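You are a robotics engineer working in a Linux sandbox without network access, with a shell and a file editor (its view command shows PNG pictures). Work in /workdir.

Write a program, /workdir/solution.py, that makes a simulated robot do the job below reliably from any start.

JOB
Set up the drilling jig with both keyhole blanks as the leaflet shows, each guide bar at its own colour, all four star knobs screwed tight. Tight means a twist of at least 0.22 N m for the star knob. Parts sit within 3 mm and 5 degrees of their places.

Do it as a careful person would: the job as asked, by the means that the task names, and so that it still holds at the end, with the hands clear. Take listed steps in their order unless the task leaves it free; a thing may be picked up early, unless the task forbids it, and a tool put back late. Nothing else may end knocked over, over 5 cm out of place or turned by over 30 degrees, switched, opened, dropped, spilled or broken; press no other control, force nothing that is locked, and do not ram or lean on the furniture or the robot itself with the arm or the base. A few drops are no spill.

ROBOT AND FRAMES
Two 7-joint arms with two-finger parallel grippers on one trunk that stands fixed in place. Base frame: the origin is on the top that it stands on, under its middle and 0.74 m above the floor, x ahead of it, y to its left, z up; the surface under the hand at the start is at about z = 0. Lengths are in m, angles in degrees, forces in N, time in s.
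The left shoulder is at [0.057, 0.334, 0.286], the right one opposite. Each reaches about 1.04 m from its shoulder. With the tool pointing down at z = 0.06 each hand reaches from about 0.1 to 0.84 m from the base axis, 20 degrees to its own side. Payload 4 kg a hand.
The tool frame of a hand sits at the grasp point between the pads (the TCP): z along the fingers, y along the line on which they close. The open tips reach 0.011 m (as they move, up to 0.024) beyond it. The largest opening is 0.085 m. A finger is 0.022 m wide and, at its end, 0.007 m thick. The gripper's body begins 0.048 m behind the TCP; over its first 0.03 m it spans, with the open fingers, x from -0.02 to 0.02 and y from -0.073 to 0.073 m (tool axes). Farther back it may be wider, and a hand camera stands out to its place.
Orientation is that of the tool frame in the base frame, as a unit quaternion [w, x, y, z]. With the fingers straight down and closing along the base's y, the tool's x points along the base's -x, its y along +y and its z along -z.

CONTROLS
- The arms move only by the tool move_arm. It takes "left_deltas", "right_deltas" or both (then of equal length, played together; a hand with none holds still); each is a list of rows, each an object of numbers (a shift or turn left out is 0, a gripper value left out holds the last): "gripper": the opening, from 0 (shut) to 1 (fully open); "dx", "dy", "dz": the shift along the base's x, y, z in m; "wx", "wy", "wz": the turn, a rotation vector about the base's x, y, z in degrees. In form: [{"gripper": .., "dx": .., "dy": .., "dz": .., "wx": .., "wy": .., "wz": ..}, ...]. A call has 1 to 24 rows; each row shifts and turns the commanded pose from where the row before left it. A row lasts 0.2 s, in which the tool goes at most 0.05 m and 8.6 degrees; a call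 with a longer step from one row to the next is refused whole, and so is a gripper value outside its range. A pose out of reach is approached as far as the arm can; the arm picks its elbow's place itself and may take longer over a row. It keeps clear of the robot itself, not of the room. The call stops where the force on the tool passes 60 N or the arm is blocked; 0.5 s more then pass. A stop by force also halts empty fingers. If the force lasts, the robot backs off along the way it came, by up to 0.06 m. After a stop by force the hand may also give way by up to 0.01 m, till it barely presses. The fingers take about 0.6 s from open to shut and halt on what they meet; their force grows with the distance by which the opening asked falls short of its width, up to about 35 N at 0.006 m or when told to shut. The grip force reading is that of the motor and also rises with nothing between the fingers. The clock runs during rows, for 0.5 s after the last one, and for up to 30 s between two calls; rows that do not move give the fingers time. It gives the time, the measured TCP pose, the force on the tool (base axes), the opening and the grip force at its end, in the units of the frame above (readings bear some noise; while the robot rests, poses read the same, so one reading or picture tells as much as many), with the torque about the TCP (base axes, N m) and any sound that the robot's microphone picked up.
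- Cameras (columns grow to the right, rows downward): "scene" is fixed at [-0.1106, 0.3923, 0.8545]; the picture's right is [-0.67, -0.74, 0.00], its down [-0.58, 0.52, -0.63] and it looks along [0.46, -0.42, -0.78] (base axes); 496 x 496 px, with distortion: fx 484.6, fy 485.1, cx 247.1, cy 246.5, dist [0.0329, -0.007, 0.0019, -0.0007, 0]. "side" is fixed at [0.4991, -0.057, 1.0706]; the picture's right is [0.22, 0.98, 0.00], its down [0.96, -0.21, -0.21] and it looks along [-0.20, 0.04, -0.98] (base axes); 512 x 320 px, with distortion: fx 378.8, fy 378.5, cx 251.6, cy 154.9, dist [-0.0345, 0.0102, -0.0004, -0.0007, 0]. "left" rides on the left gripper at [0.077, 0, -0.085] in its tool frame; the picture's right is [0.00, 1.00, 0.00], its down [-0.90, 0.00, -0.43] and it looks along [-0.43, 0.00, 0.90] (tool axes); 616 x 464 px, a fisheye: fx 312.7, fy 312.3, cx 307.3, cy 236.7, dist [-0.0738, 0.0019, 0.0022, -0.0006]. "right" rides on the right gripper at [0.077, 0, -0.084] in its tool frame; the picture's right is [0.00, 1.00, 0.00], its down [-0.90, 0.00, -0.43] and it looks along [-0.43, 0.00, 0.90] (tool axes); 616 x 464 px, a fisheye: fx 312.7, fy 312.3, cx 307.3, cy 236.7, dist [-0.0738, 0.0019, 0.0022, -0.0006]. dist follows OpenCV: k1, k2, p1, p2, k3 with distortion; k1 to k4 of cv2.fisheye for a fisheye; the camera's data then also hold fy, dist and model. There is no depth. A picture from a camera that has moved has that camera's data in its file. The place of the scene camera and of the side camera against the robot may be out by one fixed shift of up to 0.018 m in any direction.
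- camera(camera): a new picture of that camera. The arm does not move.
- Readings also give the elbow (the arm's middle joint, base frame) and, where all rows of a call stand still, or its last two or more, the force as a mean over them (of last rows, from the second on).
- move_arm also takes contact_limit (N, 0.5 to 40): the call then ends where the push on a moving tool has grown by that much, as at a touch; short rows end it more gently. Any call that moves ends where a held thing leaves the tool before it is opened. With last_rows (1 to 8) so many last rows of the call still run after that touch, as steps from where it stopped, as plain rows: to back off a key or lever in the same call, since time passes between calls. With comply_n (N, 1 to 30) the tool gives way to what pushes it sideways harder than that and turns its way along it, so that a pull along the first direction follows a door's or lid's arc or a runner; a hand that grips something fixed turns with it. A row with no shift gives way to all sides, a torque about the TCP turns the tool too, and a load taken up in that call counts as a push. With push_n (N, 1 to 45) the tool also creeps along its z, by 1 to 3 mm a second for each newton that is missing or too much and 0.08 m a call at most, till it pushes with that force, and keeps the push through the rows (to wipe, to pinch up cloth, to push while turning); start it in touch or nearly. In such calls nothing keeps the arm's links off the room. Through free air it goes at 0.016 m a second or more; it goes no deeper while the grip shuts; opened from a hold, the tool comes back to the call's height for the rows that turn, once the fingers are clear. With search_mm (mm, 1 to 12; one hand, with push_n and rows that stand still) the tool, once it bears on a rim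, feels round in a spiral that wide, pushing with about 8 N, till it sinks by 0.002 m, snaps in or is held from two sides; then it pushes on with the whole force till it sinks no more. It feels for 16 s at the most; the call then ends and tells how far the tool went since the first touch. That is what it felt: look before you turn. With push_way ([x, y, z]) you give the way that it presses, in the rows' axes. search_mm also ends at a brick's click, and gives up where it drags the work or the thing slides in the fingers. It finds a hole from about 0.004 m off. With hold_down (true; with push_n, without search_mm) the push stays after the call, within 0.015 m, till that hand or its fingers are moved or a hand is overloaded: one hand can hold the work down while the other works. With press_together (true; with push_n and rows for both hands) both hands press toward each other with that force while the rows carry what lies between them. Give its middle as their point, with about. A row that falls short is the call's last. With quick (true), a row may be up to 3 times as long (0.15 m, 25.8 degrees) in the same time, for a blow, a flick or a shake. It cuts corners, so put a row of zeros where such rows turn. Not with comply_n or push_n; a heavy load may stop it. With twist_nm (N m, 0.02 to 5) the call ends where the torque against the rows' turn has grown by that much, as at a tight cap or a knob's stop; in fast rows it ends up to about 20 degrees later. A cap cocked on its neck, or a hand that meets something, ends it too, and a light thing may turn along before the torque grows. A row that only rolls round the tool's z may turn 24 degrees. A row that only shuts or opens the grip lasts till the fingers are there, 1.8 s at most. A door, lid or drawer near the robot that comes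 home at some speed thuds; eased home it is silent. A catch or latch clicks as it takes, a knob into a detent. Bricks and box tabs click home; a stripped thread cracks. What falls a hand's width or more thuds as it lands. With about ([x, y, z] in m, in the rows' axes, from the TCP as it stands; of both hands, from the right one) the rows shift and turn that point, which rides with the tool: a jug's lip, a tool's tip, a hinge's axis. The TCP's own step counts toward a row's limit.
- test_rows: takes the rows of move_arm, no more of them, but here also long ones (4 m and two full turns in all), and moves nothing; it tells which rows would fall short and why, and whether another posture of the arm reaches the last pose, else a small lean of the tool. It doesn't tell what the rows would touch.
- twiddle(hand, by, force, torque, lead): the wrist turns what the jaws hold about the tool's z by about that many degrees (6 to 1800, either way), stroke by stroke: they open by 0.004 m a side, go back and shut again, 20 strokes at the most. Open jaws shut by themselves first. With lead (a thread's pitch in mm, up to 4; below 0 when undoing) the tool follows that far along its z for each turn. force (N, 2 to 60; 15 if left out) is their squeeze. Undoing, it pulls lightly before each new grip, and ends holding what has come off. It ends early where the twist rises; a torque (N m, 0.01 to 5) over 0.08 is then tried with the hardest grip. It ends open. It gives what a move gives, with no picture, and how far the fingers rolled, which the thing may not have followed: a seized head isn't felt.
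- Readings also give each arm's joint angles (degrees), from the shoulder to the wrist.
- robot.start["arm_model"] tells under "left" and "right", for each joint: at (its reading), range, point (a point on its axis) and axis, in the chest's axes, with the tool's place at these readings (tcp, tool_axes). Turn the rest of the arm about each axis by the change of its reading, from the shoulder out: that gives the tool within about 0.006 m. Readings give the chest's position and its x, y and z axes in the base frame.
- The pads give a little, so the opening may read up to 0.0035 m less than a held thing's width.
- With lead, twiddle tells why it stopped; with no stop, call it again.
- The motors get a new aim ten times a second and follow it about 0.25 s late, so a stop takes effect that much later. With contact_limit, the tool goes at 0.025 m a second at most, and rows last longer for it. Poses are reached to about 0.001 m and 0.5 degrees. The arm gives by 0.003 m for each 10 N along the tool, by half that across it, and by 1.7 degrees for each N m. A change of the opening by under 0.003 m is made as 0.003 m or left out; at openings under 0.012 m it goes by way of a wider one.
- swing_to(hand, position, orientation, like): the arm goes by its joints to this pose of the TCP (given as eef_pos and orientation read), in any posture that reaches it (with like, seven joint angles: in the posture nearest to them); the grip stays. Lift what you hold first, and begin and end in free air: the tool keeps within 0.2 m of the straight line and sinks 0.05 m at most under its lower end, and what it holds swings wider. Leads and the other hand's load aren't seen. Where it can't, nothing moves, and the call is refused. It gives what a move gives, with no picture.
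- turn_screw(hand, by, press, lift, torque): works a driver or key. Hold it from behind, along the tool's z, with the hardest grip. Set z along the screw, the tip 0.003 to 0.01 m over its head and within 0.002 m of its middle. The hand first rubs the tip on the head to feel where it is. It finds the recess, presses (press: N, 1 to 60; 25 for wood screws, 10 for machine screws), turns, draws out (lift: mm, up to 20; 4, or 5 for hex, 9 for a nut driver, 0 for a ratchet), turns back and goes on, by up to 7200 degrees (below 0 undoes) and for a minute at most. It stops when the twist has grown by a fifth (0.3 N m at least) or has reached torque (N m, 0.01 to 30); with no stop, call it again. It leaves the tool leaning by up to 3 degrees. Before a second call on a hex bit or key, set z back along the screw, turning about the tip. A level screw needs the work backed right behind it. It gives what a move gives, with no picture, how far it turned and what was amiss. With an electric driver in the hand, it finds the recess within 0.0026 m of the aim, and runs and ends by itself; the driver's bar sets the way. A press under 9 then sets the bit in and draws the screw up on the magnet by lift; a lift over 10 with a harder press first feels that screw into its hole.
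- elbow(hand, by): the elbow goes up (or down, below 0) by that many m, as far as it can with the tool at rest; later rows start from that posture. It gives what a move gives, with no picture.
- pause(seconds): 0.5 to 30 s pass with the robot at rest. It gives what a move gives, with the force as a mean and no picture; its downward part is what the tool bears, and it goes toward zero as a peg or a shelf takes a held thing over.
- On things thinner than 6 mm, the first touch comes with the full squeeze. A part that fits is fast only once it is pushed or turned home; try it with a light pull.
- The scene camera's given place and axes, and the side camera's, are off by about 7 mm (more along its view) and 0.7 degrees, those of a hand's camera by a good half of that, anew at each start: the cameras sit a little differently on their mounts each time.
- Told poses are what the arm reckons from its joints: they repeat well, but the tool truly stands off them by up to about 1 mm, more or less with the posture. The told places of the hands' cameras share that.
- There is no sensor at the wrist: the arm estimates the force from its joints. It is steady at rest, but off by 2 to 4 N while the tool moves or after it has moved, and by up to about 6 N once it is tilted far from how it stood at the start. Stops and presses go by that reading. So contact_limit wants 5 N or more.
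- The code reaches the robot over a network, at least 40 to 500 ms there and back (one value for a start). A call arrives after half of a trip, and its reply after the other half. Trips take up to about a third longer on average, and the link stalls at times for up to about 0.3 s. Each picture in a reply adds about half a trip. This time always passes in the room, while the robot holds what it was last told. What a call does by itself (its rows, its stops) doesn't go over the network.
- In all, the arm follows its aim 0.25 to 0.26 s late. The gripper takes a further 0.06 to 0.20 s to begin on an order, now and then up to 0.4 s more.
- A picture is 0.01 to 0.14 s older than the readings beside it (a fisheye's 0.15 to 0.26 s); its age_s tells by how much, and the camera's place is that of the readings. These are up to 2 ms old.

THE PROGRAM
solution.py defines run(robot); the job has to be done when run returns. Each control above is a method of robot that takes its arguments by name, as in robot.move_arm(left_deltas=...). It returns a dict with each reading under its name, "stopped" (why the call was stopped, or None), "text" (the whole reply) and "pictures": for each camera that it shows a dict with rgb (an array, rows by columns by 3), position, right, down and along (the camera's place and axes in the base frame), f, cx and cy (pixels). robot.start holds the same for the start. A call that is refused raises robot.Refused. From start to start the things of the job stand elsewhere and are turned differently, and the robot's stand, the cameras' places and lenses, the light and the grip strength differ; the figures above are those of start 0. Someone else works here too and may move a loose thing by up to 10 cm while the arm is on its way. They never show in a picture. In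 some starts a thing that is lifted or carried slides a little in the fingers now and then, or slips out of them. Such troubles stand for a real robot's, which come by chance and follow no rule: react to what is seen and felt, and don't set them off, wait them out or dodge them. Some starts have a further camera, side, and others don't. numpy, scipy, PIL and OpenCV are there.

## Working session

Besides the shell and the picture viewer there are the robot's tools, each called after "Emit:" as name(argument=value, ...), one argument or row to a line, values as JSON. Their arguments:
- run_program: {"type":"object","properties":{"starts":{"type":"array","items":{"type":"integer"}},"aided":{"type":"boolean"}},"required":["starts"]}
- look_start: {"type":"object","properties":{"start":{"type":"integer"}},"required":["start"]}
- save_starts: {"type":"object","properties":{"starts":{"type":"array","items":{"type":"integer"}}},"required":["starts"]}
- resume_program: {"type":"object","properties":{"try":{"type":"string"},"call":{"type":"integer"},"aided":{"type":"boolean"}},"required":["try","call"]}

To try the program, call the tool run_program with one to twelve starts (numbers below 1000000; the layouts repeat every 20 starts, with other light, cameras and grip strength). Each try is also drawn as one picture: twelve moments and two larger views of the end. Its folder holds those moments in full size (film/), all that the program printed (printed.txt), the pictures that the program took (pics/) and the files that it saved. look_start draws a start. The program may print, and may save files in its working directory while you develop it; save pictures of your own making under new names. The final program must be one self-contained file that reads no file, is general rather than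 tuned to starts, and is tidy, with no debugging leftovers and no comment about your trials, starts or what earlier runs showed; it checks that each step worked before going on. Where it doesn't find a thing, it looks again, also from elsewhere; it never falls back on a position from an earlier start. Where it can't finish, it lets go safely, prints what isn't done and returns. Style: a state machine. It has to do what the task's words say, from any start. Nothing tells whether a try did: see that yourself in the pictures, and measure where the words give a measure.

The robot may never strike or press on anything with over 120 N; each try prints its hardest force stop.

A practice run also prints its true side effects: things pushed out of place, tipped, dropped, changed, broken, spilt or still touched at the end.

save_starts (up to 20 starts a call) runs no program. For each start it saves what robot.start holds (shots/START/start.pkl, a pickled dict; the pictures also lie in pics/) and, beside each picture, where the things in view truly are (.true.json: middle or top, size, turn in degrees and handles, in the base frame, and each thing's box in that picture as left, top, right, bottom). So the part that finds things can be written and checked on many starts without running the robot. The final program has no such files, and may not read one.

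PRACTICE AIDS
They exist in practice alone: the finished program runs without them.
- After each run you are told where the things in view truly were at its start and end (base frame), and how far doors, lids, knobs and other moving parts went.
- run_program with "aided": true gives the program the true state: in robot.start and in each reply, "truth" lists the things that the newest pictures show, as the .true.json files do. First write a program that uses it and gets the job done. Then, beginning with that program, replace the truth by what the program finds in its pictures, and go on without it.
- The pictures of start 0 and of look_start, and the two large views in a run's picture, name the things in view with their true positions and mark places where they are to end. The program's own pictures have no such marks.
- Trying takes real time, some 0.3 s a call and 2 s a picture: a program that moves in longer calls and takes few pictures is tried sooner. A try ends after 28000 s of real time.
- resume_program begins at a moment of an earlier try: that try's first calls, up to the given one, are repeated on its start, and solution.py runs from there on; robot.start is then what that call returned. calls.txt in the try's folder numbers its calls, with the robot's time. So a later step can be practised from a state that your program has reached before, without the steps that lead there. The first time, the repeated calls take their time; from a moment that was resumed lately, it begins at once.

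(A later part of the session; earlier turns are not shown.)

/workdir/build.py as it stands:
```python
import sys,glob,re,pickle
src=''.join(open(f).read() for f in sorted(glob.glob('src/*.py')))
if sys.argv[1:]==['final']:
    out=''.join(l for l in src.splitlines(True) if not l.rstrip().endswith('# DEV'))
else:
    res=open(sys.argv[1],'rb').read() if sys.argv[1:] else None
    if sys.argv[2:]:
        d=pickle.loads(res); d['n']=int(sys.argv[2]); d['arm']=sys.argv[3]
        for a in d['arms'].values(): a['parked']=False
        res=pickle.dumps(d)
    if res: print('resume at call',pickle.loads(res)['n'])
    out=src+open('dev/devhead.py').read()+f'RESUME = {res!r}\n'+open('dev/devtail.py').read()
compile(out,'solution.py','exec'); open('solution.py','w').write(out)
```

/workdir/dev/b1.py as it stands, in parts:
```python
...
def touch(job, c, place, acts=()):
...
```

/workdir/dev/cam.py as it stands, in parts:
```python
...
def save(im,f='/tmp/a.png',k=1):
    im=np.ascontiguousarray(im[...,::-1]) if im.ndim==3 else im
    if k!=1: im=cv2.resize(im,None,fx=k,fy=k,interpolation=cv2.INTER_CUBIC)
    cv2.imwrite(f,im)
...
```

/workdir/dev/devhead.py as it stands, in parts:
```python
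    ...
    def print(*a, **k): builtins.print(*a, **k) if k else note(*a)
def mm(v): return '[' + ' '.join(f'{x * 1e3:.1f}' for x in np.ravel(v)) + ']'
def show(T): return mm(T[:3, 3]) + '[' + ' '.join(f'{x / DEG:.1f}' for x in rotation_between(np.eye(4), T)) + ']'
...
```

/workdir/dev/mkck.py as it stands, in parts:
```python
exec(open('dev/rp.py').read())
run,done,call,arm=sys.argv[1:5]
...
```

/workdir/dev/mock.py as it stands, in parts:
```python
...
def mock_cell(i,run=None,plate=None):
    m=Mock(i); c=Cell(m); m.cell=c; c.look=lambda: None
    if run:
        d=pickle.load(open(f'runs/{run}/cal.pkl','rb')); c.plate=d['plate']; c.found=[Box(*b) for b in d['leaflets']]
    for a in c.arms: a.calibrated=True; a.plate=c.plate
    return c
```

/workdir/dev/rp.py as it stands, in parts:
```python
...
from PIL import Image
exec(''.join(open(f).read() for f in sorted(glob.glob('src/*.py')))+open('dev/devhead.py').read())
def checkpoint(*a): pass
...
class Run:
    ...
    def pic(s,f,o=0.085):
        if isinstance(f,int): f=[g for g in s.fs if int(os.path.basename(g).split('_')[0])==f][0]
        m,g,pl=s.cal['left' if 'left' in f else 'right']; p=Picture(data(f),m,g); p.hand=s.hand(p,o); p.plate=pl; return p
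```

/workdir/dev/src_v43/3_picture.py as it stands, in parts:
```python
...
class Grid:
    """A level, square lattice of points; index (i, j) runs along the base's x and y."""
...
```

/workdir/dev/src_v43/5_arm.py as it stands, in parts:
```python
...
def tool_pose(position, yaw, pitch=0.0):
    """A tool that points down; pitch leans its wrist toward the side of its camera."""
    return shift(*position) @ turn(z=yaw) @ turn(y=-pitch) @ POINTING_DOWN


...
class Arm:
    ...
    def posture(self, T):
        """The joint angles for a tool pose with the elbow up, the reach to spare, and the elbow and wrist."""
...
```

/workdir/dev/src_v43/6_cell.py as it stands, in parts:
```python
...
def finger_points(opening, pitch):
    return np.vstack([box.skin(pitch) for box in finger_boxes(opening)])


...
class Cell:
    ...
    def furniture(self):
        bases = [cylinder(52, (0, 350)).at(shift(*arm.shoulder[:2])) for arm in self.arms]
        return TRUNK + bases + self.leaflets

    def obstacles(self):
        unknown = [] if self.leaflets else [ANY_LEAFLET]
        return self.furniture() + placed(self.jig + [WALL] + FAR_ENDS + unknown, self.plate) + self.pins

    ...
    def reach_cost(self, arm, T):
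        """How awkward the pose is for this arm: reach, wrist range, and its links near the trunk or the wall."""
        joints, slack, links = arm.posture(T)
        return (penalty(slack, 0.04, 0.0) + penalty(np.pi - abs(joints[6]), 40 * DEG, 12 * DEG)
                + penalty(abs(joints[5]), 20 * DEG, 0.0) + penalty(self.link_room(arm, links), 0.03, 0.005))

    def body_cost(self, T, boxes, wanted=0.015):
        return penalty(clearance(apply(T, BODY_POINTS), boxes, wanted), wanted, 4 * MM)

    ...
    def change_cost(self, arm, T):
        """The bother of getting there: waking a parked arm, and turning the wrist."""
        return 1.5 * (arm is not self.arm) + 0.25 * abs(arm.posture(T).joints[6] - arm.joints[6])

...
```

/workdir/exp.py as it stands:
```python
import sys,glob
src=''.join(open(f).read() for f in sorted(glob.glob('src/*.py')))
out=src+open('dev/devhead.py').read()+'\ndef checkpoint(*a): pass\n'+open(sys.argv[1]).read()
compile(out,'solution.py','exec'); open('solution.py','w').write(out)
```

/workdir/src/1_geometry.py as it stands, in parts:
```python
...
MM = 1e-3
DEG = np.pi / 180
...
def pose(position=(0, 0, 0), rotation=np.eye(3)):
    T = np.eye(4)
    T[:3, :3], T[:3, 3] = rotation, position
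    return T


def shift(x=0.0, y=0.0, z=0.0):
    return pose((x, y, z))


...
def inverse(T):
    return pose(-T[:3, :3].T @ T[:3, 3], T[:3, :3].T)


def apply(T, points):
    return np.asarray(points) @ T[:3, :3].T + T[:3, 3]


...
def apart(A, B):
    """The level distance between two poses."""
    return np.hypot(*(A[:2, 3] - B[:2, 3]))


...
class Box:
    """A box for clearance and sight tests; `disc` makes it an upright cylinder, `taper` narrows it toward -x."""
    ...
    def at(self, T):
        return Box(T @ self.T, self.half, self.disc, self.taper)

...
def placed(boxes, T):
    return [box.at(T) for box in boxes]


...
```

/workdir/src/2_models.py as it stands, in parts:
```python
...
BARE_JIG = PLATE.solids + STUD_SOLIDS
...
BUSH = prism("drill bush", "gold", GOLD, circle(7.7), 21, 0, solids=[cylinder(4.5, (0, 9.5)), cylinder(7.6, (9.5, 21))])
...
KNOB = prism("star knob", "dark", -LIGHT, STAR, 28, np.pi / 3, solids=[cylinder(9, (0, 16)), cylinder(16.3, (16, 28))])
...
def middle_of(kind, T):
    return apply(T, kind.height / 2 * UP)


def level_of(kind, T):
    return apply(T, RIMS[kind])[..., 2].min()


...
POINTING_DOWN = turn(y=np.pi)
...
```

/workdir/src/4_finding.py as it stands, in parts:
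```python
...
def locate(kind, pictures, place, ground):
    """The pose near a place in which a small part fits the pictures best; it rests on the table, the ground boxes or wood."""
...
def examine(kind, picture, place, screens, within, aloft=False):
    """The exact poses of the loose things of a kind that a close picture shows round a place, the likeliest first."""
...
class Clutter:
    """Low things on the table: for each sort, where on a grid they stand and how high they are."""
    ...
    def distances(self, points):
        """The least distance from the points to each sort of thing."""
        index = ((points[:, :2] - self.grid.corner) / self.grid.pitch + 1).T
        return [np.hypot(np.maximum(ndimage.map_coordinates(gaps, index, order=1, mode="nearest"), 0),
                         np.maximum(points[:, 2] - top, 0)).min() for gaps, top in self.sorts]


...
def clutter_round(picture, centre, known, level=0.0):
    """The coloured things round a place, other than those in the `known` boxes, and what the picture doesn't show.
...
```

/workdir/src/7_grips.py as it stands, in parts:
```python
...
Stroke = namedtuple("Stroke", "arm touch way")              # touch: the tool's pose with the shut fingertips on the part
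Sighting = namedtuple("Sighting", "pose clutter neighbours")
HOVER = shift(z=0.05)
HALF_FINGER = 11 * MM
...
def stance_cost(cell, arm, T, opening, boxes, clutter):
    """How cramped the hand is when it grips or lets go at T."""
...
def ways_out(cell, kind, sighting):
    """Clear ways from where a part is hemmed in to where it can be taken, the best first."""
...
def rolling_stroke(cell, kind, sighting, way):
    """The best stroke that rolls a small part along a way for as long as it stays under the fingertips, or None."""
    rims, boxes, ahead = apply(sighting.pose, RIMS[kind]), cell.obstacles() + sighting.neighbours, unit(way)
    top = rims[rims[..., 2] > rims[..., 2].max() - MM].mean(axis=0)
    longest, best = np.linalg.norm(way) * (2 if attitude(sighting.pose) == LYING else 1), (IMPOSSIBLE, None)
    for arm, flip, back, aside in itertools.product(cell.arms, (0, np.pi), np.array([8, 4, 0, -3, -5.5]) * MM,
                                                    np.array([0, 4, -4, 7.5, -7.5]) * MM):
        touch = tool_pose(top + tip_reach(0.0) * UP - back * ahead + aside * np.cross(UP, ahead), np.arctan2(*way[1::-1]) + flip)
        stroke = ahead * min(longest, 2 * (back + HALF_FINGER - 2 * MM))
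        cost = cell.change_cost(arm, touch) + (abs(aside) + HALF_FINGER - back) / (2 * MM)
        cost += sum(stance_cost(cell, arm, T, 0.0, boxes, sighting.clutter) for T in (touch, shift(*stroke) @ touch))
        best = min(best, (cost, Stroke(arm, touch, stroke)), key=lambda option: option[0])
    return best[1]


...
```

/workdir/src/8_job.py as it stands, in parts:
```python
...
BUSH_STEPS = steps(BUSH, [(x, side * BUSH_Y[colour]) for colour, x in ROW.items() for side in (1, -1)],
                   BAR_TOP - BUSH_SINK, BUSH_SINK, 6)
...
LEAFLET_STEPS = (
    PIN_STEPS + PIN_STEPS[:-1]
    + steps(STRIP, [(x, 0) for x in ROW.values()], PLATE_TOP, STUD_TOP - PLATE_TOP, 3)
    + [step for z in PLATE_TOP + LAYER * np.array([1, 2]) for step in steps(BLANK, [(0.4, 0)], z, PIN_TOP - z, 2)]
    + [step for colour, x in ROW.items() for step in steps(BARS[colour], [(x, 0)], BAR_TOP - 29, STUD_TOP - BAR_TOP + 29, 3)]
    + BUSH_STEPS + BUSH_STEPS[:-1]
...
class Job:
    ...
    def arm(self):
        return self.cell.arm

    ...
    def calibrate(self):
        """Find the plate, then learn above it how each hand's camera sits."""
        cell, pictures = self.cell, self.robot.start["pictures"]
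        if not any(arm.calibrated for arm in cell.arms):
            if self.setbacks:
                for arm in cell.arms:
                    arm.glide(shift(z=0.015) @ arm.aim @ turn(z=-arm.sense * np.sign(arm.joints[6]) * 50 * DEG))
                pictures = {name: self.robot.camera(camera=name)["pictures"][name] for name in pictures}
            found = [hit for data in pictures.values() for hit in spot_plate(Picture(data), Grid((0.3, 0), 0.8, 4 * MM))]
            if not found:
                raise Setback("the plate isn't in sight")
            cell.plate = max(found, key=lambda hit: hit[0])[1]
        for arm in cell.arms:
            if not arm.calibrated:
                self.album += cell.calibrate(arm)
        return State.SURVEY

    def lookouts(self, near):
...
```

```bash
cd /workdir && cat src/6_cell.py | sed -n 1,140p; sed -n 60,183p src/2_models.py; cat dev/e8.py | cut -c1-200 | tail -30
```

```text
# ---------------------------------------------------------------- both arms among the obstacles

BODY_POINTS = np.vstack([box.skin(20 * MM) for box in HAND_BODY])
LOW_THINGS = 0.032      # loose parts and their holders are all lower than this
ELBOW_ROOM = 0.06       # the links keep this much further from the wall
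IMPOSSIBLE = 100.0      # a cost that rules a choice out


@lru_cache(maxsize=64)
def finger_points(opening, pitch):
    return np.vstack([box.skin(pitch) for box in finger_boxes(opening)])


def penalty(room, wanted, needed):
    """A cost that rises as the room shrinks below what is wanted, and is impossible below what is needed."""
    return 4 * max(0.0, 1 - room / wanted) ** 2 + (IMPOSSIBLE + 1e4 * (needed - room) if room < needed else 0)


Way = namedtuple("Way", "corners postures")     # from one end of a route: straight moves, then swings


class Router:
    """Finds a clear way for one hand: straight up, by swings of the joints, and straight down."""

    def __init__(self, cell, arm, goal, load, opening):
        self.cell, self.arm, self.ends = cell, arm, (arm.aim, goal)
        self.boxes = cell.obstacles() + cell.other(arm).solids()
        self.cloud = np.vstack([BODY_POINTS] + [box.skin(8 * MM) for box in load]
                               + [finger_points(round(width, 3), 12 * MM) for width in (arm.opening, opening)])
        self.end_rooms = [clearance(apply(T, self.cloud), self.boxes) for T in self.ends]
        self.slack = min(0.0, arm.posture(arm.aim).slack - 0.005)
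        self.link_room = min(0.005, cell.link_room(arm, arm.forward(arm.joints)[1]) - 0.005)
        self.hang = -min(apply(pose(rotation=T[:3, :3]), self.cloud)[:, 2].min() for T in self.ends)
        self.height = self.hang + max(box.T[2, 3] + box.half[2] for box in cell.jig) + 0.022 + 0.03 * (cell.failed_flights % 4)

    def clear(self, T):
        """Whether the hand has room at T; near the ends it needs no more than it has there."""
        needed = min([0.012] + [room - 2 * MM + 0.1 * np.linalg.norm((T - end)[:3, 3])
                                for end, room in zip(self.ends, self.end_rooms)])
        return clearance(apply(T, self.cloud), self.boxes) >= needed

    def can_glide(self, corners):
        poses = [T for A, B in zip(corners, corners[1:]) if not np.allclose(A, B) for T in between(A, B, 0.015)]
        return all(posture.slack >= self.slack and abs(posture.joints[6]) < 173 * DEG and self.clear(T)
                   for T, posture in zip(poses, map(self.arm.posture, poses)))

    @staticmethod
    def sweep(a, b):
        """About how far the hand goes between two postures."""
        return (np.abs(b - a) * [0.6, 0.6, 0.4, 0.5, 0.3, 0.3, 0.12]).max()

    def can_swing(self, a, b):
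        return all(apply(T, self.cloud)[:, 2].min() >= LOW_THINGS + 0.025 and self.clear(T)
                   and self.cell.link_room(self.arm, links) >= self.link_room
                   for T, links in map(self.arm.forward, np.linspace(a, b, int(self.sweep(a, b) / 0.015) + 2)[1:-1]))

    def way_up(self, side, attempt):
        arm, T = self.arm, self.ends[side]
        aside = shift(*self.cell.random.normal(0, 0.04, 2)) @ T if attempt > 3 else T
        top = shift(z=max(0.0, self.height + [0, 0.04, 0.1, 0.17][attempt % 4] - T[2, 3])) @ aside
        joints = arm.posture(top).joints
        if side == 0:
            joints = arm.joints + wrap(joints - arm.posture(T).joints)
        return Way([T, aside, top], [joints]) if self.can_glide([T, aside, top]) else None

    def way_to(self, joints, ways):
        near = sorted(ways, key=lambda way: self.sweep(way.postures[-1], joints))[:3]
        return next((Way(way.corners, way.postures + [joints]) for way in near if self.can_swing(way.postures[-1], joints)), None)

    def stopover(self):
        """A random clear posture somewhere between the ends."""
        arm, uniform = self.arm, self.cell.random.uniform
        low, high = np.sort([arm.bearing(T) for T in self.ends]) + np.array([-15, 15]) * DEG
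        place = apply(planar(*arm.shoulder[:2], uniform(low, high)), [uniform(0.12, 0.55), 0, self.height + uniform(0, 0.3)])
        T = tool_pose(place, uniform(0, 2 * np.pi))
        joints, slack, _ = arm.posture(T)
        return joints if slack > 0 and max(abs(joints[0]), abs(joints[6])) < 168 * DEG and self.clear(T) else None

    def route(self, tries):
        """The straight moves out, the postures to swing through and the straight moves in; None if there is no way."""
        start, goal = self.ends
        near = apart(start, goal) < 0.03 and np.linalg.norm(rotation_between(start, goal)) < 20 * DEG
        if near and min(start[2, 3], goal[2, 3]) - self.hang > LOW_THINGS + 0.01 and self.can_glide(self.ends):
            return [], [], [goal]
        trees = [], []
        for attempt in range(tries):
            stopover = self.stopover() if attempt > 3 and attempt % 5 else None
            for side in (0, 1):
                if stopover is not None:
                    way = self.way_to(stopover, trees[side])
                else:
                    way = self.way_up(side, attempt) if attempt < 4 or attempt % 5 == 0 else None
                if way:
                    trees[side].append(way)
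                    if other := self.way_to(way.postures[-1], trees[1 - side]):
                        out, into = (other, way) if side else (way, other)
                        return out.corners, out.postures + into.postures[::-1], into.corners[::-1]
        return None


class Cell:
    """Chooses poses and paths for the hands; one works while the other is parked."""

    def __init__(self, robot):
        self.robot, self.readings = robot, dict(robot.start)
        self.arms = [Arm(robot, self.readings, name) for name in ("left", "right")]
        self.arm = None
        self.plate = np.eye(4)
        self.leaflets = []
        self.jig = BARE_JIG                         # in the plate's frame; grows as parts go on
        self.pins = []                              # the pins that still stand in their block
        self.failed_grips = []                      # tool poses at which taking a part didn't work
        self.failed_flights = 0                     # in a row; each makes the next go higher
        self.random = np.random.default_rng(0)

    def other(self, arm):
        return self.arms[arm is self.arms[0]]

    def furniture(self):
        bases = [cylinder(52, (0, 350)).at(shift(*arm.shoulder[:2])) for arm in self.arms]
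        return TRUNK + bases + self.leaflets

    def obstacles(self):
        unknown = [] if self.leaflets else [ANY_LEAFLET]
        return self.furniture() + placed(self.jig + [WALL] + FAR_ENDS + unknown, self.plate) + self.pins

    def link_room(self, arm, links):
        wall = WALL.at(self.plate @ shift(-ELBOW_ROOM))
        return clearance(arm.spine(links), TRUNK + [wall] + self.leaflets, 0.1) - 0.05

    def reach_cost(self, arm, T):
        """How awkward the pose is for this arm: reach, wrist range, and its links near the trunk or the wall."""
        joints, slack, links = arm.posture(T)
        return (penalty(slack, 0.04, 0.0) + penalty(np.pi - abs(joints[6]), 40 * DEG, 12 * DEG)
                + penalty(abs(joints[5]), 20 * DEG, 0.0) + penalty(self.link_room(arm, links), 0.03, 0.005))

    def body_cost(self, T, boxes, wanted=0.015):
        return penalty(clearance(apply(T, BODY_POINTS), boxes, wanted), wanted, 4 * MM)

def prism(name, colour, tone, outline, height, period, *marks, solids=None):
    low, high = outline.min(axis=0), outline.max(axis=0)
    solids = solids or [Box.span((low[0], high[0]), (low[1], high[1]), (0, height))]
    edges = joined(outline_edges(outline, height, tone, walled=True), *marks)
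    return Kind(name, colour, outline, height * MM, period, edges, solids)


# The jig's plate: x points to its red end.
PLATE_TOP = 18.0
ROW = {"red": 47.0, "blue": -47.0}
STUD_Y, STUD_TOP = 82.0, 68.0
STUDS = [(x, side * STUD_Y) for x in ROW.values() for side in (1, -1)]
PIN_HOLES = [(71.8, 56.85), (71.8, 0.0), (71.8, -56.85), (-70.0, 44.6), (-71.9, 0.0), (-70.0, -44.6)]
BUSH_Y = {"red": 45.2, "blue": 37.0}
PIN_BORE, BUSH_BORE = 4.05, 5.2     # the radii of the holes' mouths
PATCHES = [(colour, rectangle(21, 22.85, x, side * 85.1)) for colour, x in ROW.items() for side in (1, -1)]
PLATE = prism("plate", "grey", LIGHT, rectangle(97.8, 109.9, x=1.0), PLATE_TOP, 2 * np.pi,
              hole_edges(PIN_HOLES, PIN_BORE, PLATE_TOP),
              *(outline_edges(patch, PLATE_TOP, RED if colour == "red" else BLUE) for colour, patch in PATCHES))
STUD_SOLIDS = [cylinder(4, (PLATE_TOP, STUD_TOP), x, y) for x, y in STUDS]
BARE_JIG = PLATE.solids + STUD_SOLIDS

# Round the work, in the plate's frame: the wall behind the leaflet, and the table's far ends, where anything may stand.
WALL = Box.span((450, 1000), (-1500, 1500), (0, 1500))
FAR_ENDS = [Box.span((-600, 450), (side * 660, side * 1500), (0, 150)) for side in (1, -1)]
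WORK_AREA = Box.span((-420, 380), (-580, 580), (-100, 100))
LEAFLET_WIDTH, LEAFLET_LEAN = 425.0, turn(y=-61 * DEG)


def leaflet(foot, ends):
    """The room that a leaflet takes whose foot runs along the y axis of a pose, between these ends."""
    return Box.span((0, 335), ends, (-150, 0)).at(foot @ LEAFLET_LEAN)


ANY_LEAFLET = leaflet(shift(0.21), (-1000, 1000))

RACK_TOP = 18.0     # the blanks lie on a rack

# The block in which the pins stand.
PIN_SEATS = [(x, y) for x in (-18.0, 18.0) for y in (-36.0, 0.0, 36.0)]
PIN_BLOCK = prism("pin block", "wood", WOOD, rectangle(34, 52), 18.7, np.pi)
PIN_FOOT = 5.0      # how far above the table a pin stands, in the block and in the plate

STUD_HOLES = [(0, STUD_Y), (0, -STUD_Y)]
PIN = prism("locating pin", "steel", LIGHT, circle(3.4), 46, 0, solids=[cylinder(4, (0, 46))])
STRIP = prism("backing strip", "wood", WOOD, rectangle(15, 95.1), 10, np.pi, hole_edges(STUD_HOLES, 4.5, 10))
KEYHOLE = mirrored([(19.4, 2), (17.7, 6.1), (14.1, 9.7), (10, 11.3), (6, 11.3), (2, 9.9), (-4.5, 6.05),
                    (-9.5, 6.05), (-9.8, 12), (-22.5, 0.2)])
BLANK = prism("keyhole blank", "wood", WOOD,
              mirrored([(66.2, 36.1), (80, 46), (80, 52.95), (-80, 39), (-80, 28), (-68, 18)]), 10, 2 * np.pi,
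              outline_edges(KEYHOLE, 10, -WOOD, pitch=2.5), solids=[Box.span((-80, 80), (-53, 53), (0, 10), taper=5 * DEG)])
BARS = {colour: prism(colour + " guide bar", colour, tone, rectangle(12.1, 95), 29, np.pi,
                      hole_edges(STUD_HOLES, 4.5, 29, unit(tone + LIGHT)),
                      hole_edges([(0, BUSH_Y[colour]), (0, -BUSH_Y[colour])], BUSH_BORE, 29, unit(tone + 0.3 * LIGHT)))
        for colour, tone in (("red", RED), ("blue", BLUE))}
BUSH = prism("drill bush", "gold", GOLD, circle(7.7), 21, 0, solids=[cylinder(4.5, (0, 9.5)), cylinder(7.6, (9.5, 21))])
BORES = {PIN: PIN_BORE, BUSH: BUSH_BORE}
STAR = circle(1, corners=48) * (14.3 + 2.0 * np.cos(np.arange(48) * np.pi / 4))[:, None]
KNOB = prism("star knob", "dark", -LIGHT, STAR, 28, np.pi / 3, solids=[cylinder(9, (0, 16)), cylinder(16.3, (16, 28))])

# The small parts: the rims of the cylinders that make up their silhouettes, and the tilts at which they come to rest.
LOBES = [cylinder(13.3, (16, 28))] + [cylinder(4.3, (16, 28), x, y) for x, y in circle(12, corners=6)]
RIMS = {kind: np.array([box.rims() for box in boxes])
        for kind, boxes in ((PIN, [cylinder(3.7, (0, 46))]), (BUSH, BUSH.solids), (KNOB, KNOB.solids[:1] + LOBES))}
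LEANING = 65
TILTS = {PIN: (0, 90, LEANING), BUSH: (0, 90, 180), KNOB: (0, 70, 180, 90)}
UPRIGHT, LYING, UPSIDE_DOWN = range(3)
# The patch of colour by which each is first spotted: its outline, height and period.
SMALL_MARKS = {PIN: (rectangle(21, 2.2), 0.012, np.pi), BUSH: (BUSH.outline, 0.018, 0), KNOB: (circle(14), 0.024, 0)}
LEAST_PATCH = {PIN: 0.55, BUSH: 0.4, KNOB: 0.3}
LEAST_FIT = {PIN: 0.7, BUSH: 0.76, KNOB: 0.46}
WOOD_TOPS = 10 * MM, 19 * MM        # of strips, racks and blocks, on which a small part may have landed
HIGHEST_REST = 58 * MM              # above the guide bars nothing stays lying


def tilted(kind, x, y, z, yaw, tilt):
    """The pose of a small part with its middle at x, y, z; a knob on its side has two lobes down."""
    return planar(x, y, yaw, z) @ turn(y=tilt) @ turn(z=kind.period / 2) @ shift(z=-kind.height / 2)


def middle_of(kind, T):
    return apply(T, kind.height / 2 * UP)


def level_of(kind, T):
    return apply(T, RIMS[kind])[..., 2].min()


def resting(kind, tilt):
    """The pose of a small part that rests on the origin."""
    T = tilted(kind, 0, 0, 0, 0, tilt * DEG)
    return shift(z=-level_of(kind, T)) @ T


def attitude(T):
    return UPRIGHT if T[2, 2] > 0.7 else LYING if T[2, 2] > -0.7 else UPSIDE_DOWN


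# ---------------------------------------------------------------- the robot's own shape

FULL_OPENING = 0.085
POINTING_DOWN = turn(y=np.pi)
CAMERA_AT = np.array([0.077, 0.0, -0.085])
TRUNK = [cylinder(50, (0, 100)), Box.span((-124, 70), (-37, 37), (97, 125)),
         cylinder(20, (0, 900)).at(shift(-0.012, 0, 0.115) @ turn(y=-13.4 * DEG))]


def tip_reach(opening):
    """How far the fingertips stand beyond the TCP."""
    return np.sqrt(0.05715 ** 2 - (opening / 2 - 0.0052) ** 2) - 0.0330


def finger_boxes(opening):
    face, tip = opening / 2 / MM, tip_reach(opening) / MM
    links = [(11, (0, 7), (tip - 38, tip)), (11, (7, 14), (tip - 40, tip - 6.5)),
             (15, (-1, 32), (tip - 56, tip - 38)), (20, (-4, min(40, 73 - face)), (-48, tip - 54))]
    return [Box.span((-x, x), side * (face + np.array(y)), z) for x, y, z in links for side in (1, -1)]


PALM = Box.span((-20, 20), (-73, 73), (-100, -48))
HAND_BODY = [PALM, cylinder(40, (-150, -100)), cylinder(47, (-310, -150)),
             Box.span((-58, -30), (-21, 21), (-126, -86)), Box.span((40, 97), (-18, 18), (-128, -80)),
             Box.span((30, 92), (-47, 47), (-185, -133))]

RESUME = b'\x80\x04\x95\xf0\x03\x00\x00\x00\x00\x00\x00}\x94(\x8c\x01n\x94MP\x02\x8c\x04todo\x94K\x04\x8c\x05plate\x94\x8c\x16numpy._core.multiarray\x94\x8c\x0c_reconstruct\x94\x93\x94\x8c\x05numpy\x9
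def truth(job, *names):
    r = job.robot.camera(camera=job.arm.name)
    tr = r.get('truth') or []
    if isinstance(tr, dict): tr = [x for v in tr.values() for x in (v if isinstance(v, list) else [v])]
    for t in tr:
        if any(n in str(t) for n in names): note('  T', {k: v for k, v in t.items() if k not in ('box', 'size')} if isinstance(t, dict) else t)
def run(robot):
    robot = Logged(robot); quiet(); job = Job(robot); d = pickle.loads(RESUME); c = job.cell
    robot.n = d['n']; c.plate, c.leaflets = d['plate'], [Box(*b) for b in d['leaflets']]
    for a in c.arms:
        a.__dict__.update(d['arms'][a.name])
        if a.name == d['arm']: c.arm = a
    skip_to(job, d['todo'])
    body(job, c)
def body(job, c):
    job.todo = job.todo[:3]
    job.run(State.SURVEY)
```

```bash
cd /workdir && ls runs/046_start168/pics | grep png | tail -70 | head -40 | tr '\n' ' '; cp runs/043_start168/rp.pkl runs/046_start168/; cat > dev/t94.py <<'EOF'
import sys;sys.path.insert(0,'dev')
from dry import *
import dry
exec(open('dev/rp.py').read().replace("exec(''.join(open(f).read() for f in sorted(glob.glob('src/*.py')))+open('dev/devhead.py').read())",""))
r=Run('runs/046_start168')
ns=[n for n in (int(os.path.basename(f).split('_')[0]) for f in r.fs) if 641<n<=661]
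i=8
src=open('dev/e8.py').read(); d=pickle.loads(eval(src.split('RESUME = ')[1].split('\n')[0]))
c=mock_cell(i); plate=d['plate']; c.plate=plate; c.arm=c.arms[0]
for a in c.arms: a.__dict__.update(d['arms'][a.name])
c.leaflets=[Box(*b) for b in d['leaflets']]
done=[s for s in {id(s):s for s in LEAFLET_STEPS}.values() if s.kind is not KNOB and s is not BUSH_STEPS[1]]
c.jig=BARE_JIG+[b for s in done for b in placed(s.kind.solids,s.seat)]
scr=c.furniture()+placed(c.jig,plate)
ps=[r.pic(n) for n in ns]
T=locate(BUSH,ps[-3:],np.array([.2922,.3357,.026]),scr).pose
print(ns,show(plate), show(T))
p=ps[-3]; middle=middle_of(BUSH,T)
cl=clutter_round(p,middle,scr+placed(BUSH.solids,T),level_of(BUSH,T))
knobs=list(examine(KNOB,p,middle,scr,0.1)); print([show(k) for k in knobs])
g=Grid(T[:3,3],0.2,0.005)
img=np.hstack([ (gaps<0)[1:-1,1:-1][100:220,100:220]*255 for gaps,_ in cl.sorts]).astype(np.uint8)
Image.fromarray(img).resize((img.shape[1]*2,img.shape[0]*2),0).save(f'/tmp/cl.png')
for name,k,nb in (('real+',cl,[b.at(o) for o in knobs for b in KNOB.solids]),('real',cl,[]),('none',Clutter(g,[(np.zeros(g.xy.shape[:2],bool),0.03)]),[])):
    s=Sighting(T,k,nb)
    w=ways_out(c,BUSH,s)
    print(name,[mm(x) for x in w])
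    for x in w[:4]:
        k=rolling_stroke(c,BUSH,s,x); print('  ',k and (k.arm.name,show(k.touch@POINTING_DOWN),mm(k.way)))
EOF
python3 dev/t94.py
```

```text
1041_left.png 1046_left.png 1052_left.png 1058_left.png 655_left.png 660_left.png 666_left.png 672_left.png 677_left.png 681_left.png 686_left.png 693_left.png 706_left.png 711_left.png 717_left.png 722_left.png 727_left.png 732_left.png 737_left.png 742_left.png 748_left.png 754_left.png 760_left.png 765_left.png 769_left.png 775_left.png 781_left.png 785_left.png 789_left.png 793_left.png 799_left.png 803_left.png 808_left.png 813_left.png 818_left.png 823_left.png 828_left.png 835_left.png 840_left.png 846_left.png [655, 660] [316.0 388.9 0.0][0.0 0.0 -0.2] [294.8 330.9 25.6][-123.9 7.0 123.9]Traceback (most recent call last):
  File "/workdir/dev/t94.py", line 18, in <module>
    p=ps[-3]; middle=middle_of(BUSH,T)
      ~~^^^^
IndexError: list index out of range
```

```bash
cd /workdir && sed -n 140,271p src/6_cell.py; cat dev/mkck.py
```

```text
    def air_cost(self, T):
        """How near to anything the open hand would be at T."""
        boxes, fingers = self.obstacles(), apply(T, finger_points(FULL_OPENING, 12 * MM))
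        return self.body_cost(T, boxes, 0.03) + penalty(clearance(fingers, boxes), 0.03, 0.01)

    def change_cost(self, arm, T):
        """The bother of getting there: waking a parked arm, and turning the wrist."""
        return 1.5 * (arm is not self.arm) + 0.25 * abs(arm.posture(T).joints[6] - arm.joints[6])

    # ------------------------------------------------------------ paths

    def fly(self, arm, goal, load=(), opening=None, tries=150):
        """Take the hand, with the boxes it holds (tool frame), through free air to the goal."""
        route = Router(self, arm, goal, load, arm.opening if opening is None else opening).route(tries)
        if route is None:
            raise Setback("no clear path")
        out, postures, into = route
        self.failed_flights += 1
        for T in out:
            if not np.allclose(T, arm.aim, atol=MM):
                arm.glide(T)
        hops = [joints for a, b in zip(postures, postures[1:]) if a is not b
                for joints in np.linspace(a, b, int(np.abs(b - a)[:2].max() / (55 * DEG)) + 2)[1:]]
        for joints in hops:
            arm.swing(into[0] if joints is hops[-1] else arm.forward(joints)[0], joints)
        for A, B in zip(into, into[1:-1]):
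            if not np.allclose(A, B, atol=MM) and not np.allclose(B, goal, atol=MM):
                arm.glide(B)
        arm.glide(goal, opening=opening)
        if np.linalg.norm((arm.T - goal)[:3, 3]) > 5 * MM or np.linalg.norm(rotation_between(arm.T, goal)) > 3 * DEG:
            arm.forget_aim()
            raise Setback("the hand fell short")
        self.failed_flights = 0

    def travel(self, arm, goal, load=(), opening=None):
        self.park(self.other(arm))
        self.arm, arm.parked = arm, False
        self.fly(arm, goal, load, opening)

    def park(self, arm):
        """Swing an arm to its own side, as far round as it has plenty of room."""
        if arm.parked:
            return
        outward, places = np.sign(arm.shoulder[1] - self.other(arm).shoulder[1]), []
        for radius, z in [(0.3, 0.3), (0.22, 0.43)]:
            for bearing in np.arange(-45, 91, 15):
                place = apply(planar(*arm.shoulder[:2], outward * bearing * DEG), [radius, 0, z])
                poses = [tool_pose(place, yaw) for yaw in np.arange(0, 360, 20) * DEG]
                costs = [self.reach_cost(arm, T) + self.change_cost(arm, T) + self.air_cost(T) for T in poses]
                if np.median(costs) > 8:
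                    break
                places.append((-bearing, z, poses[np.argmin(costs)]))
        for *_, T in sorted(places, key=lambda place: place[:2])[:4]:
            try:
                self.fly(arm, T)
                arm.parked = True
                return
            except Setback as setback:
                print("parking elsewhere:", setback)
        raise Setback(f"the {arm.name} arm can't move aside")

    # ------------------------------------------------------------ looking

    def look(self):
        """A picture by the working hand, once it is at rest."""
        arm = self.arm
        arm.call("pause", seconds=0.5)
        data = arm.call("camera", camera=arm.name)["pictures"][arm.name]
        in_the_way = placed(finger_boxes(arm.opening) + [PALM], arm.T) + self.other(arm).solids()[:2]
        return Picture(data, arm.mount, arm.grey, in_the_way)

    def view(self, point, height):
        """A picture from about `height` straight above the point, by whichever hand gets there best."""
        options = []
        for yaw, (extra, back, pitch, cost) in itertools.product(
                np.arange(0, 360, 15) * DEG + self.random.uniform(0, 15 * DEG),
                [(0, 0, -12, 0), (0.04, 0, -12, 1), (0.02, 0.025, 0, 1.5), (0.05, -0.02, -25, 3), (0.09, 0.02, -8, 3),
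                 (0.04, 0.08, 12, 5), (0.06, 0.13, 25, 8)]):
            T = tool_pose((0, 0, 0), yaw, pitch * DEG)
            eye = apply(planar(*point[:2], yaw), [-back, 0, height + extra])
            T[:3, 3] = eye - T[:3, :3] @ CAMERA_AT
            options += [(cost + self.reach_cost(arm, T) + self.change_cost(arm, T), arm, T)
                        for arm in self.arms if arm.calibrated]
        chosen = []
        for arm in self.arms:
            costed = []
            for cost, _, T in sorted((option for option in options if option[1] is arm), key=lambda option: option[0]):
                if cost < IMPOSSIBLE and sum(other[0] < cost for other in costed) < 2:
                    costed.append((cost + self.air_cost(T), arm, T))
            chosen += sorted(costed, key=lambda option: option[0])[:2]
        for cost, arm, T in sorted(chosen, key=lambda option: option[0]):
            if cost < IMPOSSIBLE:
                try:
                    self.travel(arm, T, opening=FULL_OPENING)
                    return self.look()
                except Setback as setback:
                    print("looking from elsewhere:", setback)
        raise Setback("no hand can look there")

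    def calibrate(self, arm):
        """Turn the wrist alone above the plate to learn how the camera sits; gives the pictures."""
        toward = unit(np.r_[(arm.shoulder - self.plate[:3, 3])[:2], 0])
        places = [np.r_[self.plate[:2, 3], 0.19] + toward * d for d in (0, 0.03, -0.03, 0.06, -0.06, 0.09, 0.12, 0.15)]
        places = [place for place in places if arm.posture(tool_pose(place, 0)).slack > 0.03]
        if not places:
            raise Setback("the plate is out of reach")
        bearing = arm.bearing(tool_pose(places[0], 0))
        rolls = np.array([125, 0, -125]) * DEG * np.sign(arm.joints[6] + 1e-6)
        goals = [tool_pose(places[0], bearing + np.pi - arm.sense * roll) for roll in rolls]
        self.travel(arm, goals[0], opening=FULL_OPENING)
        joints, views = arm.posture(goals[0]).joints, []
        for roll, goal in zip(rolls, goals):
            arm.swing(goal, np.r_[joints[:6], roll])
            picture = self.look()
            found = measure_plate(picture, self.plate)
            if found is not None:
                views.append((picture, found))
        if len(views) < 2:
            raise Setback("the plate isn't in the pictures")
        mount, plate, error = solve_mount(views)
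        note(f"{arm.name} camera: {mm(mount[:3, 3])} plate {show(plate)} {error:.2f} {len(views)}")  # DEV
        if error > 0.6:
            raise Setback("the pictures of the plate disagree")
        middle = apply(plate, np.c_[circle(25 * MM), np.full(24, PLATE_TOP * MM)])
        arm.mount, arm.grey = mount, np.median([picture.colour_at(middle) for picture, _ in views
                                                if picture.shows(middle).any()], axis=0)
        self.plate = arm.plate = planar(*plate[:2, 3], heading(plate))
        arm.calibrated = True
        for picture, _ in views:
            picture.regrade(arm.grey)
        return [picture for picture, _ in views]
exec(open('dev/rp.py').read())
run,done,call,arm=sys.argv[1:5]
r=Run('runs/'+run)
pickle.dump(dict(n=int(call),todo=20-int(done),plate=r.cal['right'][2],leaflets=[],arm=arm,
  arms={a:dict(mount=m,grey=g,plate=p,parked=a!=arm,calibrated=True) for a,(m,g,p) in r.cal.items()}),open(f'runs/{run}/ck{done}.pkl','wb'))
```

```bash
cd /workdir && python3 - <<'EOF'
import sys; sys.path.insert(0,'dev'); from sub import sub
sub('8','''                self.album += cell.calibrate(arm)
''','''                self.album += cell.calibrate(arm)
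        cell.plate = min(cell.arms, key=lambda arm: apart(pose(arm.shoulder), arm.plate)).plate
''')
sub('7','np.array([0, 4, -4, 7.5, -7.5]) * MM','np.array([0, 4, -4, 7, -7, 9.5, -9.5]) * MM')
EOF
sed -i "s/plate=r.cal\['right'\]\[2\]/plate=r.cal[arm][2]/" dev/mkck.py; ls runs/043_start168/*.pkl; cat dev/mk8.py; history | tail -3
```

```text
runs/043_start168/ck16.pkl
runs/043_start168/rp.pkl
# mk8.py RUN CK CALL ARM BODYFILE: an experiment with the calibration of a checkpoint
import sys,pickle
run,ck,call,arm,body=sys.argv[1:6]
d=pickle.load(open(f'runs/{run}/ck{ck}.pkl','rb')); d['n']=int(call); d['arm']=arm
for k,a in d['arms'].items(): a['parked']= k!=arm
open('dev/e8.py','w').write(f'''RESUME = {pickle.dumps(d)!r}
def truth(job, *names):
    r = job.robot.camera(camera=job.arm.name)
    tr = r.get('truth') or []
    if isinstance(tr, dict): tr = [x for v in tr.values() for x in (v if isinstance(v, list) else [v])]
    for t in tr:
        if any(n in str(t) for n in names): note('  T', {{k: v for k, v in t.items() if k not in ('box', 'size')}} if isinstance(t, dict) else t)
def run(robot):
    robot = Logged(robot); quiet(); job = Job(robot); d = pickle.loads(RESUME); c = job.cell
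    robot.n = d['n']; c.plate, c.leaflets = d['plate'], [Box(*b) for b in d['leaflets']]
    for a in c.arms:
        a.__dict__.update(d['arms'][a.name])
        if a.name == d['arm']: c.arm = a
    skip_to(job, d['todo'])
    body(job, c)
'''+open(body).read())
```

```bash
cd /workdir && python3 dev/mkck.py 043_start168 16 592 left && python3 dev/mk8.py 043_start168 16 592 left dev/b4.py && sed -i 's/641<n<=661/641<n<=672/' dev/t94.py && python3 dev/t94.py && python3 exp.py dev/e8.py
```

```text
[655, 660, 666, 672] [313.4 389.3 0.0][0.0 0.0 0.2] [291.0 335.2 34.9][-125.9 2.9 125.9]
[]
real+ []
real []
none ['[35.5 -35.3 0.0]', '[21.3 -21.2 0.0]']
   None
   None
```

```bash
cd /workdir && sed -i 's/if 641<n<=672\]/if 700<n<=722]/' dev/t94.py && sed -i 's/^T=locate/print([mm(p.eye) for p in ps]);T=locate/' dev/t94.py && python3 dev/t94.py
```

```text
['[366.1 349.3 193.4]', '[298.7 340.3 193.5]', '[328.4 257.3 193.4]', '[375.6 303.0 193.0]']
[706, 711, 717, 722] [313.4 389.3 0.0][0.0 0.0 0.2] [302.7 336.0 26.6][126.4 1.9 -126.4]
[]
real+ ['[35.5 -35.3 0.0]', '[21.3 -21.2 0.0]', '[0.1 -50.0 0.0]', '[0.1 -30.0 0.0]']
   None
   None
   ('right', '[297.0 330.1 57.9][-0.0 -0.0 -89.8]', '[0.0 -7.0 0.0]')
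   ('right', '[297.0 330.1 57.9][-0.0 -0.0 -89.8]', '[0.0 -7.0 0.0]')
real ['[35.5 -35.3 0.0]', '[21.3 -21.2 0.0]', '[0.1 -50.0 0.0]', '[0.1 -30.0 0.0]']
   None
   None
   ('right', '[297.0 330.1 57.9][-0.0 -0.0 -89.8]', '[0.0 -7.0 0.0]')
   ('right', '[297.0 330.1 57.9][-0.0 -0.0 -89.8]', '[0.0 -7.0 0.0]')
none ['[35.5 -35.3 0.0]', '[21.3 -21.2 0.0]', '[0.1 -50.0 0.0]', '[0.1 -30.0 0.0]']
   None
   None
   ('right', '[297.0 330.1 57.9][-0.0 -0.0 -89.8]', '[0.0 -7.0 0.0]')
   ('right', '[297.0 330.1 57.9][-0.0 -0.0 -89.8]', '[0.0 -7.0 0.0]')
```

```bash
cd /workdir && python3 - <<'EOF'
import sys; sys.path.insert(0,'dev'); from sub import sub
sub('7','''    for arm, flip, back, aside in itertools.product(cell.arms, (0, np.pi), np.array([8, 4, 0, -3, -5.5]) * MM,
                                                    np.array([0, 4, -4, 7, -7, 9.5, -9.5]) * MM):''','''    for flip, back, aside in itertools.product((0, np.pi), np.array([8, 4, 0, -3, -5.5]) * MM,
                                               np.array([0, 4, -4, 7, -7, 9.5, -9.5]) * MM):''')
sub('7','''        cost = cell.change_cost(arm, touch) + (abs(aside) + HALF_FINGER - back) / (2 * MM)
        cost += sum(stance_cost(cell, arm, T, 0.0, boxes, sighting.clutter) for T in (touch, shift(*stroke) @ touch))
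        best = min(best, (cost, Stroke(arm, touch, stroke)), key=lambda option: option[0])''','''        cost = cell.change_cost(cell.arm, touch) + (abs(aside) + HALF_FINGER - back) / (2 * MM)
        cost += sum(stance_cost(cell, cell.arm, T, 0.0, boxes, sighting.clutter) for T in (touch, shift(*stroke) @ touch))
        best = min(best, (cost, Stroke(cell.arm, touch, stroke)), key=lambda option: option[0])''')
EOF
python3 dev/t94.py | head -8; python3 exp.py dev/e8.py
```

```text
['[366.1 349.3 193.4]', '[298.7 340.3 193.5]', '[328.4 257.3 193.4]', '[375.6 303.0 193.0]']
[706, 711, 717, 722] [313.4 389.3 0.0][0.0 0.0 0.2] [302.7 336.0 26.6][126.4 1.9 -126.4]
[]
real+ ['[35.5 -35.3 0.0]', '[21.3 -21.2 0.0]', '[0.1 -50.0 0.0]', '[0.1 -30.0 0.0]']
   None
   None
   None
   None
```

```bash
cd /workdir && cat >> dev/t94.py <<'EOF'
for arm in c.arms:
  for yaw in (-90,90):
    Tt=tool_pose(np.array([.297,.3301,.0579]),yaw*DEG); boxes=c.obstacles()
    f=apply(Tt,finger_points(0.0,3*MM))
    print(arm.name,yaw,c.reach_cost(arm,Tt),np.round(arm.posture(Tt).joints/DEG),mm(np.array(distances(f,boxes,0.01))),c.body_cost(Tt,boxes),c.reach_cost(arm,HOVER@Tt),stance_cost(c,arm,Tt,0.0,boxes,cl))
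EOF
python3 dev/t94.py | tail -4
```

```text
left -90 220.4805204506949 [ -0.  23.   0. 144.  -0.  13. -90.] [16.0 28.1 5.7 27.3 36.7 10.3 3.0 2.4 24.5 4.3 15.2 3.5] 0.0 2.3891237109594323 220.4805204506949
left 90 220.4805204506949 [ -0.  23.   0. 144.   0.  13.  90.] [16.0 28.1 5.7 27.3 36.7 10.3 3.0 2.4 24.5 4.3 15.2 3.5] 0.0 2.3891237109594323 220.4805204506949
right -90 0.8996524512263485 [70. 69.  0. 33.  0. 78. 20.] [16.0 28.1 5.7 27.3 36.7 10.3 3.0 2.4 24.5 4.3 15.2 3.5] 0.0 1.7526766194485275 5.676301927719341
right 90 1.9250890964093827 [  70.   69.    0.   33.   -0.   78. -160.] [16.0 28.1 5.7 27.3 36.7 10.3 3.0 2.4 24.5 4.3 15.2 3.5] 0.0 2.7781132646315654 6.70173857290237
```

```bash
cd /workdir && python3 - <<'EOF'
import sys; sys.path.insert(0,'dev'); from sub import sub
sub('7','''    for flip, back, aside in itertools.product((0, np.pi), np.array([8, 4, 0, -3, -5.5]) * MM,
                                               np.array([0, 4, -4, 7, -7, 9.5, -9.5]) * MM):''','''    for arm, flip, back, aside in itertools.product(cell.arms, (0, np.pi), np.array([8, 4, 0, -3, -5.5]) * MM,
                                                    np.array([0, 4, -4, 7, -7, 9.5, -9.5]) * MM):''')
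sub('7','''        cost = cell.change_cost(cell.arm, touch) + (abs(aside) + HALF_FINGER - back) / (2 * MM)
        cost += sum(stance_cost(cell, cell.arm, T, 0.0, boxes, sighting.clutter) for T in (touch, shift(*stroke) @ touch))
        best = min(best, (cost, Stroke(cell.arm, touch, stroke)), key=lambda option: option[0])''','''        cost = cell.change_cost(arm, touch) + (abs(aside) + HALF_FINGER - back) / (2 * MM)
        cost += sum(stance_cost(cell, arm, T, 0.0, boxes, sighting.clutter) for T in (touch, shift(*stroke) @ touch))
        if cost < best[0]:      # each arm reckons places a little differently
            best = cost, Stroke(arm, arm.plate @ inverse(cell.arm.plate) @ touch, stroke)''')
EOF
python3 dev/t94.py | head -8; python3 exp.py dev/e8.py
```

```text
['[366.1 349.3 193.4]', '[298.7 340.3 193.5]', '[328.4 257.3 193.4]', '[375.6 303.0 193.0]']
[706, 711, 717, 722] [313.4 389.3 0.0][0.0 0.0 0.2] [302.7 336.0 26.6][126.4 1.9 -126.4]
[]
real+ ['[35.5 -35.3 0.0]', '[21.3 -21.2 0.0]', '[0.1 -50.0 0.0]', '[0.1 -30.0 0.0]']
   None
   None
   ('right', '[299.2 329.8 57.9][-0.0 -0.0 -90.2]', '[0.0 -7.0 0.0]')
   ('right', '[299.2 329.8 57.9][-0.0 -0.0 -90.2]', '[0.0 -7.0 0.0]')
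```

Emit:
resume_program(
  try="043_start168",
  call=592,
)

```text
start 168: the program ran to its end; ended at 1845 s after 227 calls; force stops 0; side effects: none; picture: runs/047_start168/film.png
truly, at the start (base frame, m): locating pin middle [0.462, 0.511, 0.028], turned -90.0 degrees; locating pin middle [0.462, 0.475, 0.028], turned -90.0 degrees; locating pin middle [0.462, 0.439, 0.028], turned -90.0 degrees; locating pin middle [0.498, 0.511, 0.028], turned -90.0 degrees; locating pin middle [0.498, 0.475, 0.028], turned -90.0 degrees; locating pin middle [0.498, 0.439, 0.028], turned -90.0 degrees; backing strip middle [0.086, 0.162, 0.005], turned 66.0 degrees; keyhole blank middle [0.3, 0.583, 0.023], turned -90.0 degrees; blue guide bar middle [0.337, 0.135, 0.014], turned -93.0 degrees; drill bush middle [0.159, 0.32, 0.011], turned 3.0 degrees; drill bush middle [0.179, 0.275, 0.011], turned 31.0 degrees; backing strip middle [0.272, 0.162, 0.005], turned -87.0 degrees; keyhole blank middle [0.3, 0.707, 0.023], turned 90.0 degrees; red guide bar middle [0.386, 0.163, 0.014], turned -93.0 degrees; drill bush middle [0.572, 0.061, 0.011], turned 174.0 degrees; drill bush middle [0.423, 0.372, 0.011], turned -22.0 degrees
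truly, at the end (base frame, m): locating pin middle [0.244, 0.345, 0.028], turned -105.0 degrees; locating pin middle [0.386, 0.333, 0.028], turned -105.0 degrees; locating pin middle [0.386, 0.447, 0.028], turned -75.0 degrees; locating pin middle [0.386, 0.39, 0.028], turned -105.0 degrees; locating pin middle [0.244, 0.435, 0.028], turned 60.0 degrees; locating pin middle [0.242, 0.39, 0.028], turned -105.0 degrees; backing strip middle [0.267, 0.39, 0.023], turned 90.0 degrees; keyhole blank middle [0.316, 0.391, 0.033], turned -90.0 degrees; blue guide bar middle [0.267, 0.39, 0.043], turned -90.0 degrees; drill bush middle [0.361, 0.345, 0.059], turned 76.0 degrees; drill bush middle [0.361, 0.435, 0.058], turned 15.0 degrees; backing strip middle [0.362, 0.389, 0.023], turned -90.0 degrees; keyhole blank middle [0.316, 0.39, 0.042], turned -90.0 degrees; red guide bar middle [0.361, 0.389, 0.043], turned -90.0 degrees; drill bush middle [0.268, 0.352, 0.058], turned -158.0 degrees; drill bush middle [0.268, 0.427, 0.058], turned -165.0 degrees
```

```bash
cd /workdir; cat runs/047_start168/notes.txt | tail -70
```

```text
== 16 drill bush call 633
   felt -0.1
== 16 drill bush call 637
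   felt -4.0
MISSING: the drill bush isn't in its place
   recover call 641 at [360.5 344.8 113.4][-0.1 0.3 115.0] open 0.0
   drill bush [302.6 335.8 26.6][127.0 0.7 -127.0] 0.83 1
   drill bush [302.9 336.0 26.6][125.6 3.7 -125.6] 0.90 1
   studied 3 [292.1 335.7 26.6] tilt 88 level 19.0 0.89
   on it [1.1 0.7 -0.7] F [ 0.1 -2.1  4.9]
   dragged [0.0 -7.0 0.0] [0.7 -5.8 -3.6] F [0.6 0.3 4.7]
   drill bush [303.9 331.6 25.6][-127.0 0.5 127.0] 0.89 1
   studied 3 [293.4 331.7 26.6] tilt 90 level 19.0 0.87
   on it [0.8 0.8 -0.4] F [ 1.9 -1.3  5.4]
   dragged [0.0 -7.0 0.0] [1.6 -6.2 -3.0] F [ 1.4 -1.3  3.1]
   drill bush [304.0 325.6 25.6][-127.0 0.5 127.0] 0.90 1
   studied 3 [293.2 326.0 26.6] tilt 90 level 19.0 0.78
   on it [0.4 -0.1 -0.4] F [ 1.  -3.1  4.4]
   dragged [0.0 -18.0 0.0] [1.9 -15.2 -3.3] F [1.1 3.1 6.1]
   drill bush [304.3 311.2 25.6][-127.0 0.5 127.0] 0.92 1
   studied 3 [293.8 311.3 26.6] tilt 90 level 19.0 0.88
   plan right cost 4.7 grip [-17.9 0.0 5.5][-0.0 -90.0 -0.0] relay to [354.6 177.7 7.6][-127.3 0.0 127.3]
   again [0.0 0.7 0.6][2.2 0.0 -0.0] 0.89 1
   gripped 15.6 off [-0.0 -0.1 0.5][0.1 -0.2 -0.3]
   set down [-0.2 0.1 0.9]
   drill bush [355.3 177.7 7.6][-127.0 0.5 127.0] 0.95 1
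   studied 3 [344.5 177.4 7.9] tilt 90 level 0.3 0.89
   plan right cost 3.8 grip [-20.0 -0.0 28.7][-108.3 -0.0 143.8]
   again [0.0 -0.9 -1.2][-1.6 0.0 0.0] 0.96 1
   gripped 15.6 off [0.6 -0.6 1.4][0.0 0.0 -0.1]
   at seat [-0.3 1.0 0.3] 0.91 87 open 15.6 call 782
   hole [-1.0 1.0 0.0] 1.00 14
   probe [0.0 0.0] [-0.6 0.6 8.0] F [2.1 0.2 2.1]
   probe [0.0 0.0] [-0.2 1.1 7.7] F [1.6 0.8 1.6]
   probe [-0.0 -1.1] [-0.1 -1.4 6.1] F [0.3 0.9 0.1]
   probe [-0.0 -1.1] [0.1 -1.8 4.4] F [0.8 1.5 0.4]
   felt 6.1
   pressed [0.1 0.2 0.2]
   felt 0.5
== 16 drill bush call 806
   felt 1.2
   pressed [-1.0 -0.9 -0.8]
   felt -0.0
```

```bash
cd /workdir && python3 build.py final && awk 'length>130' solution.py; grep -n "DEV\|note(\|checkpoint" solution.py; python3 -m pyflakes solution.py 2>/dev/null; python3 -c "import solution" && cp solution.py dev/final_v48.py && rm -rf dev/src_v48 && cp -r src dev/src_v48; wc -l solution.py
```

```text
2148 solution.py
```

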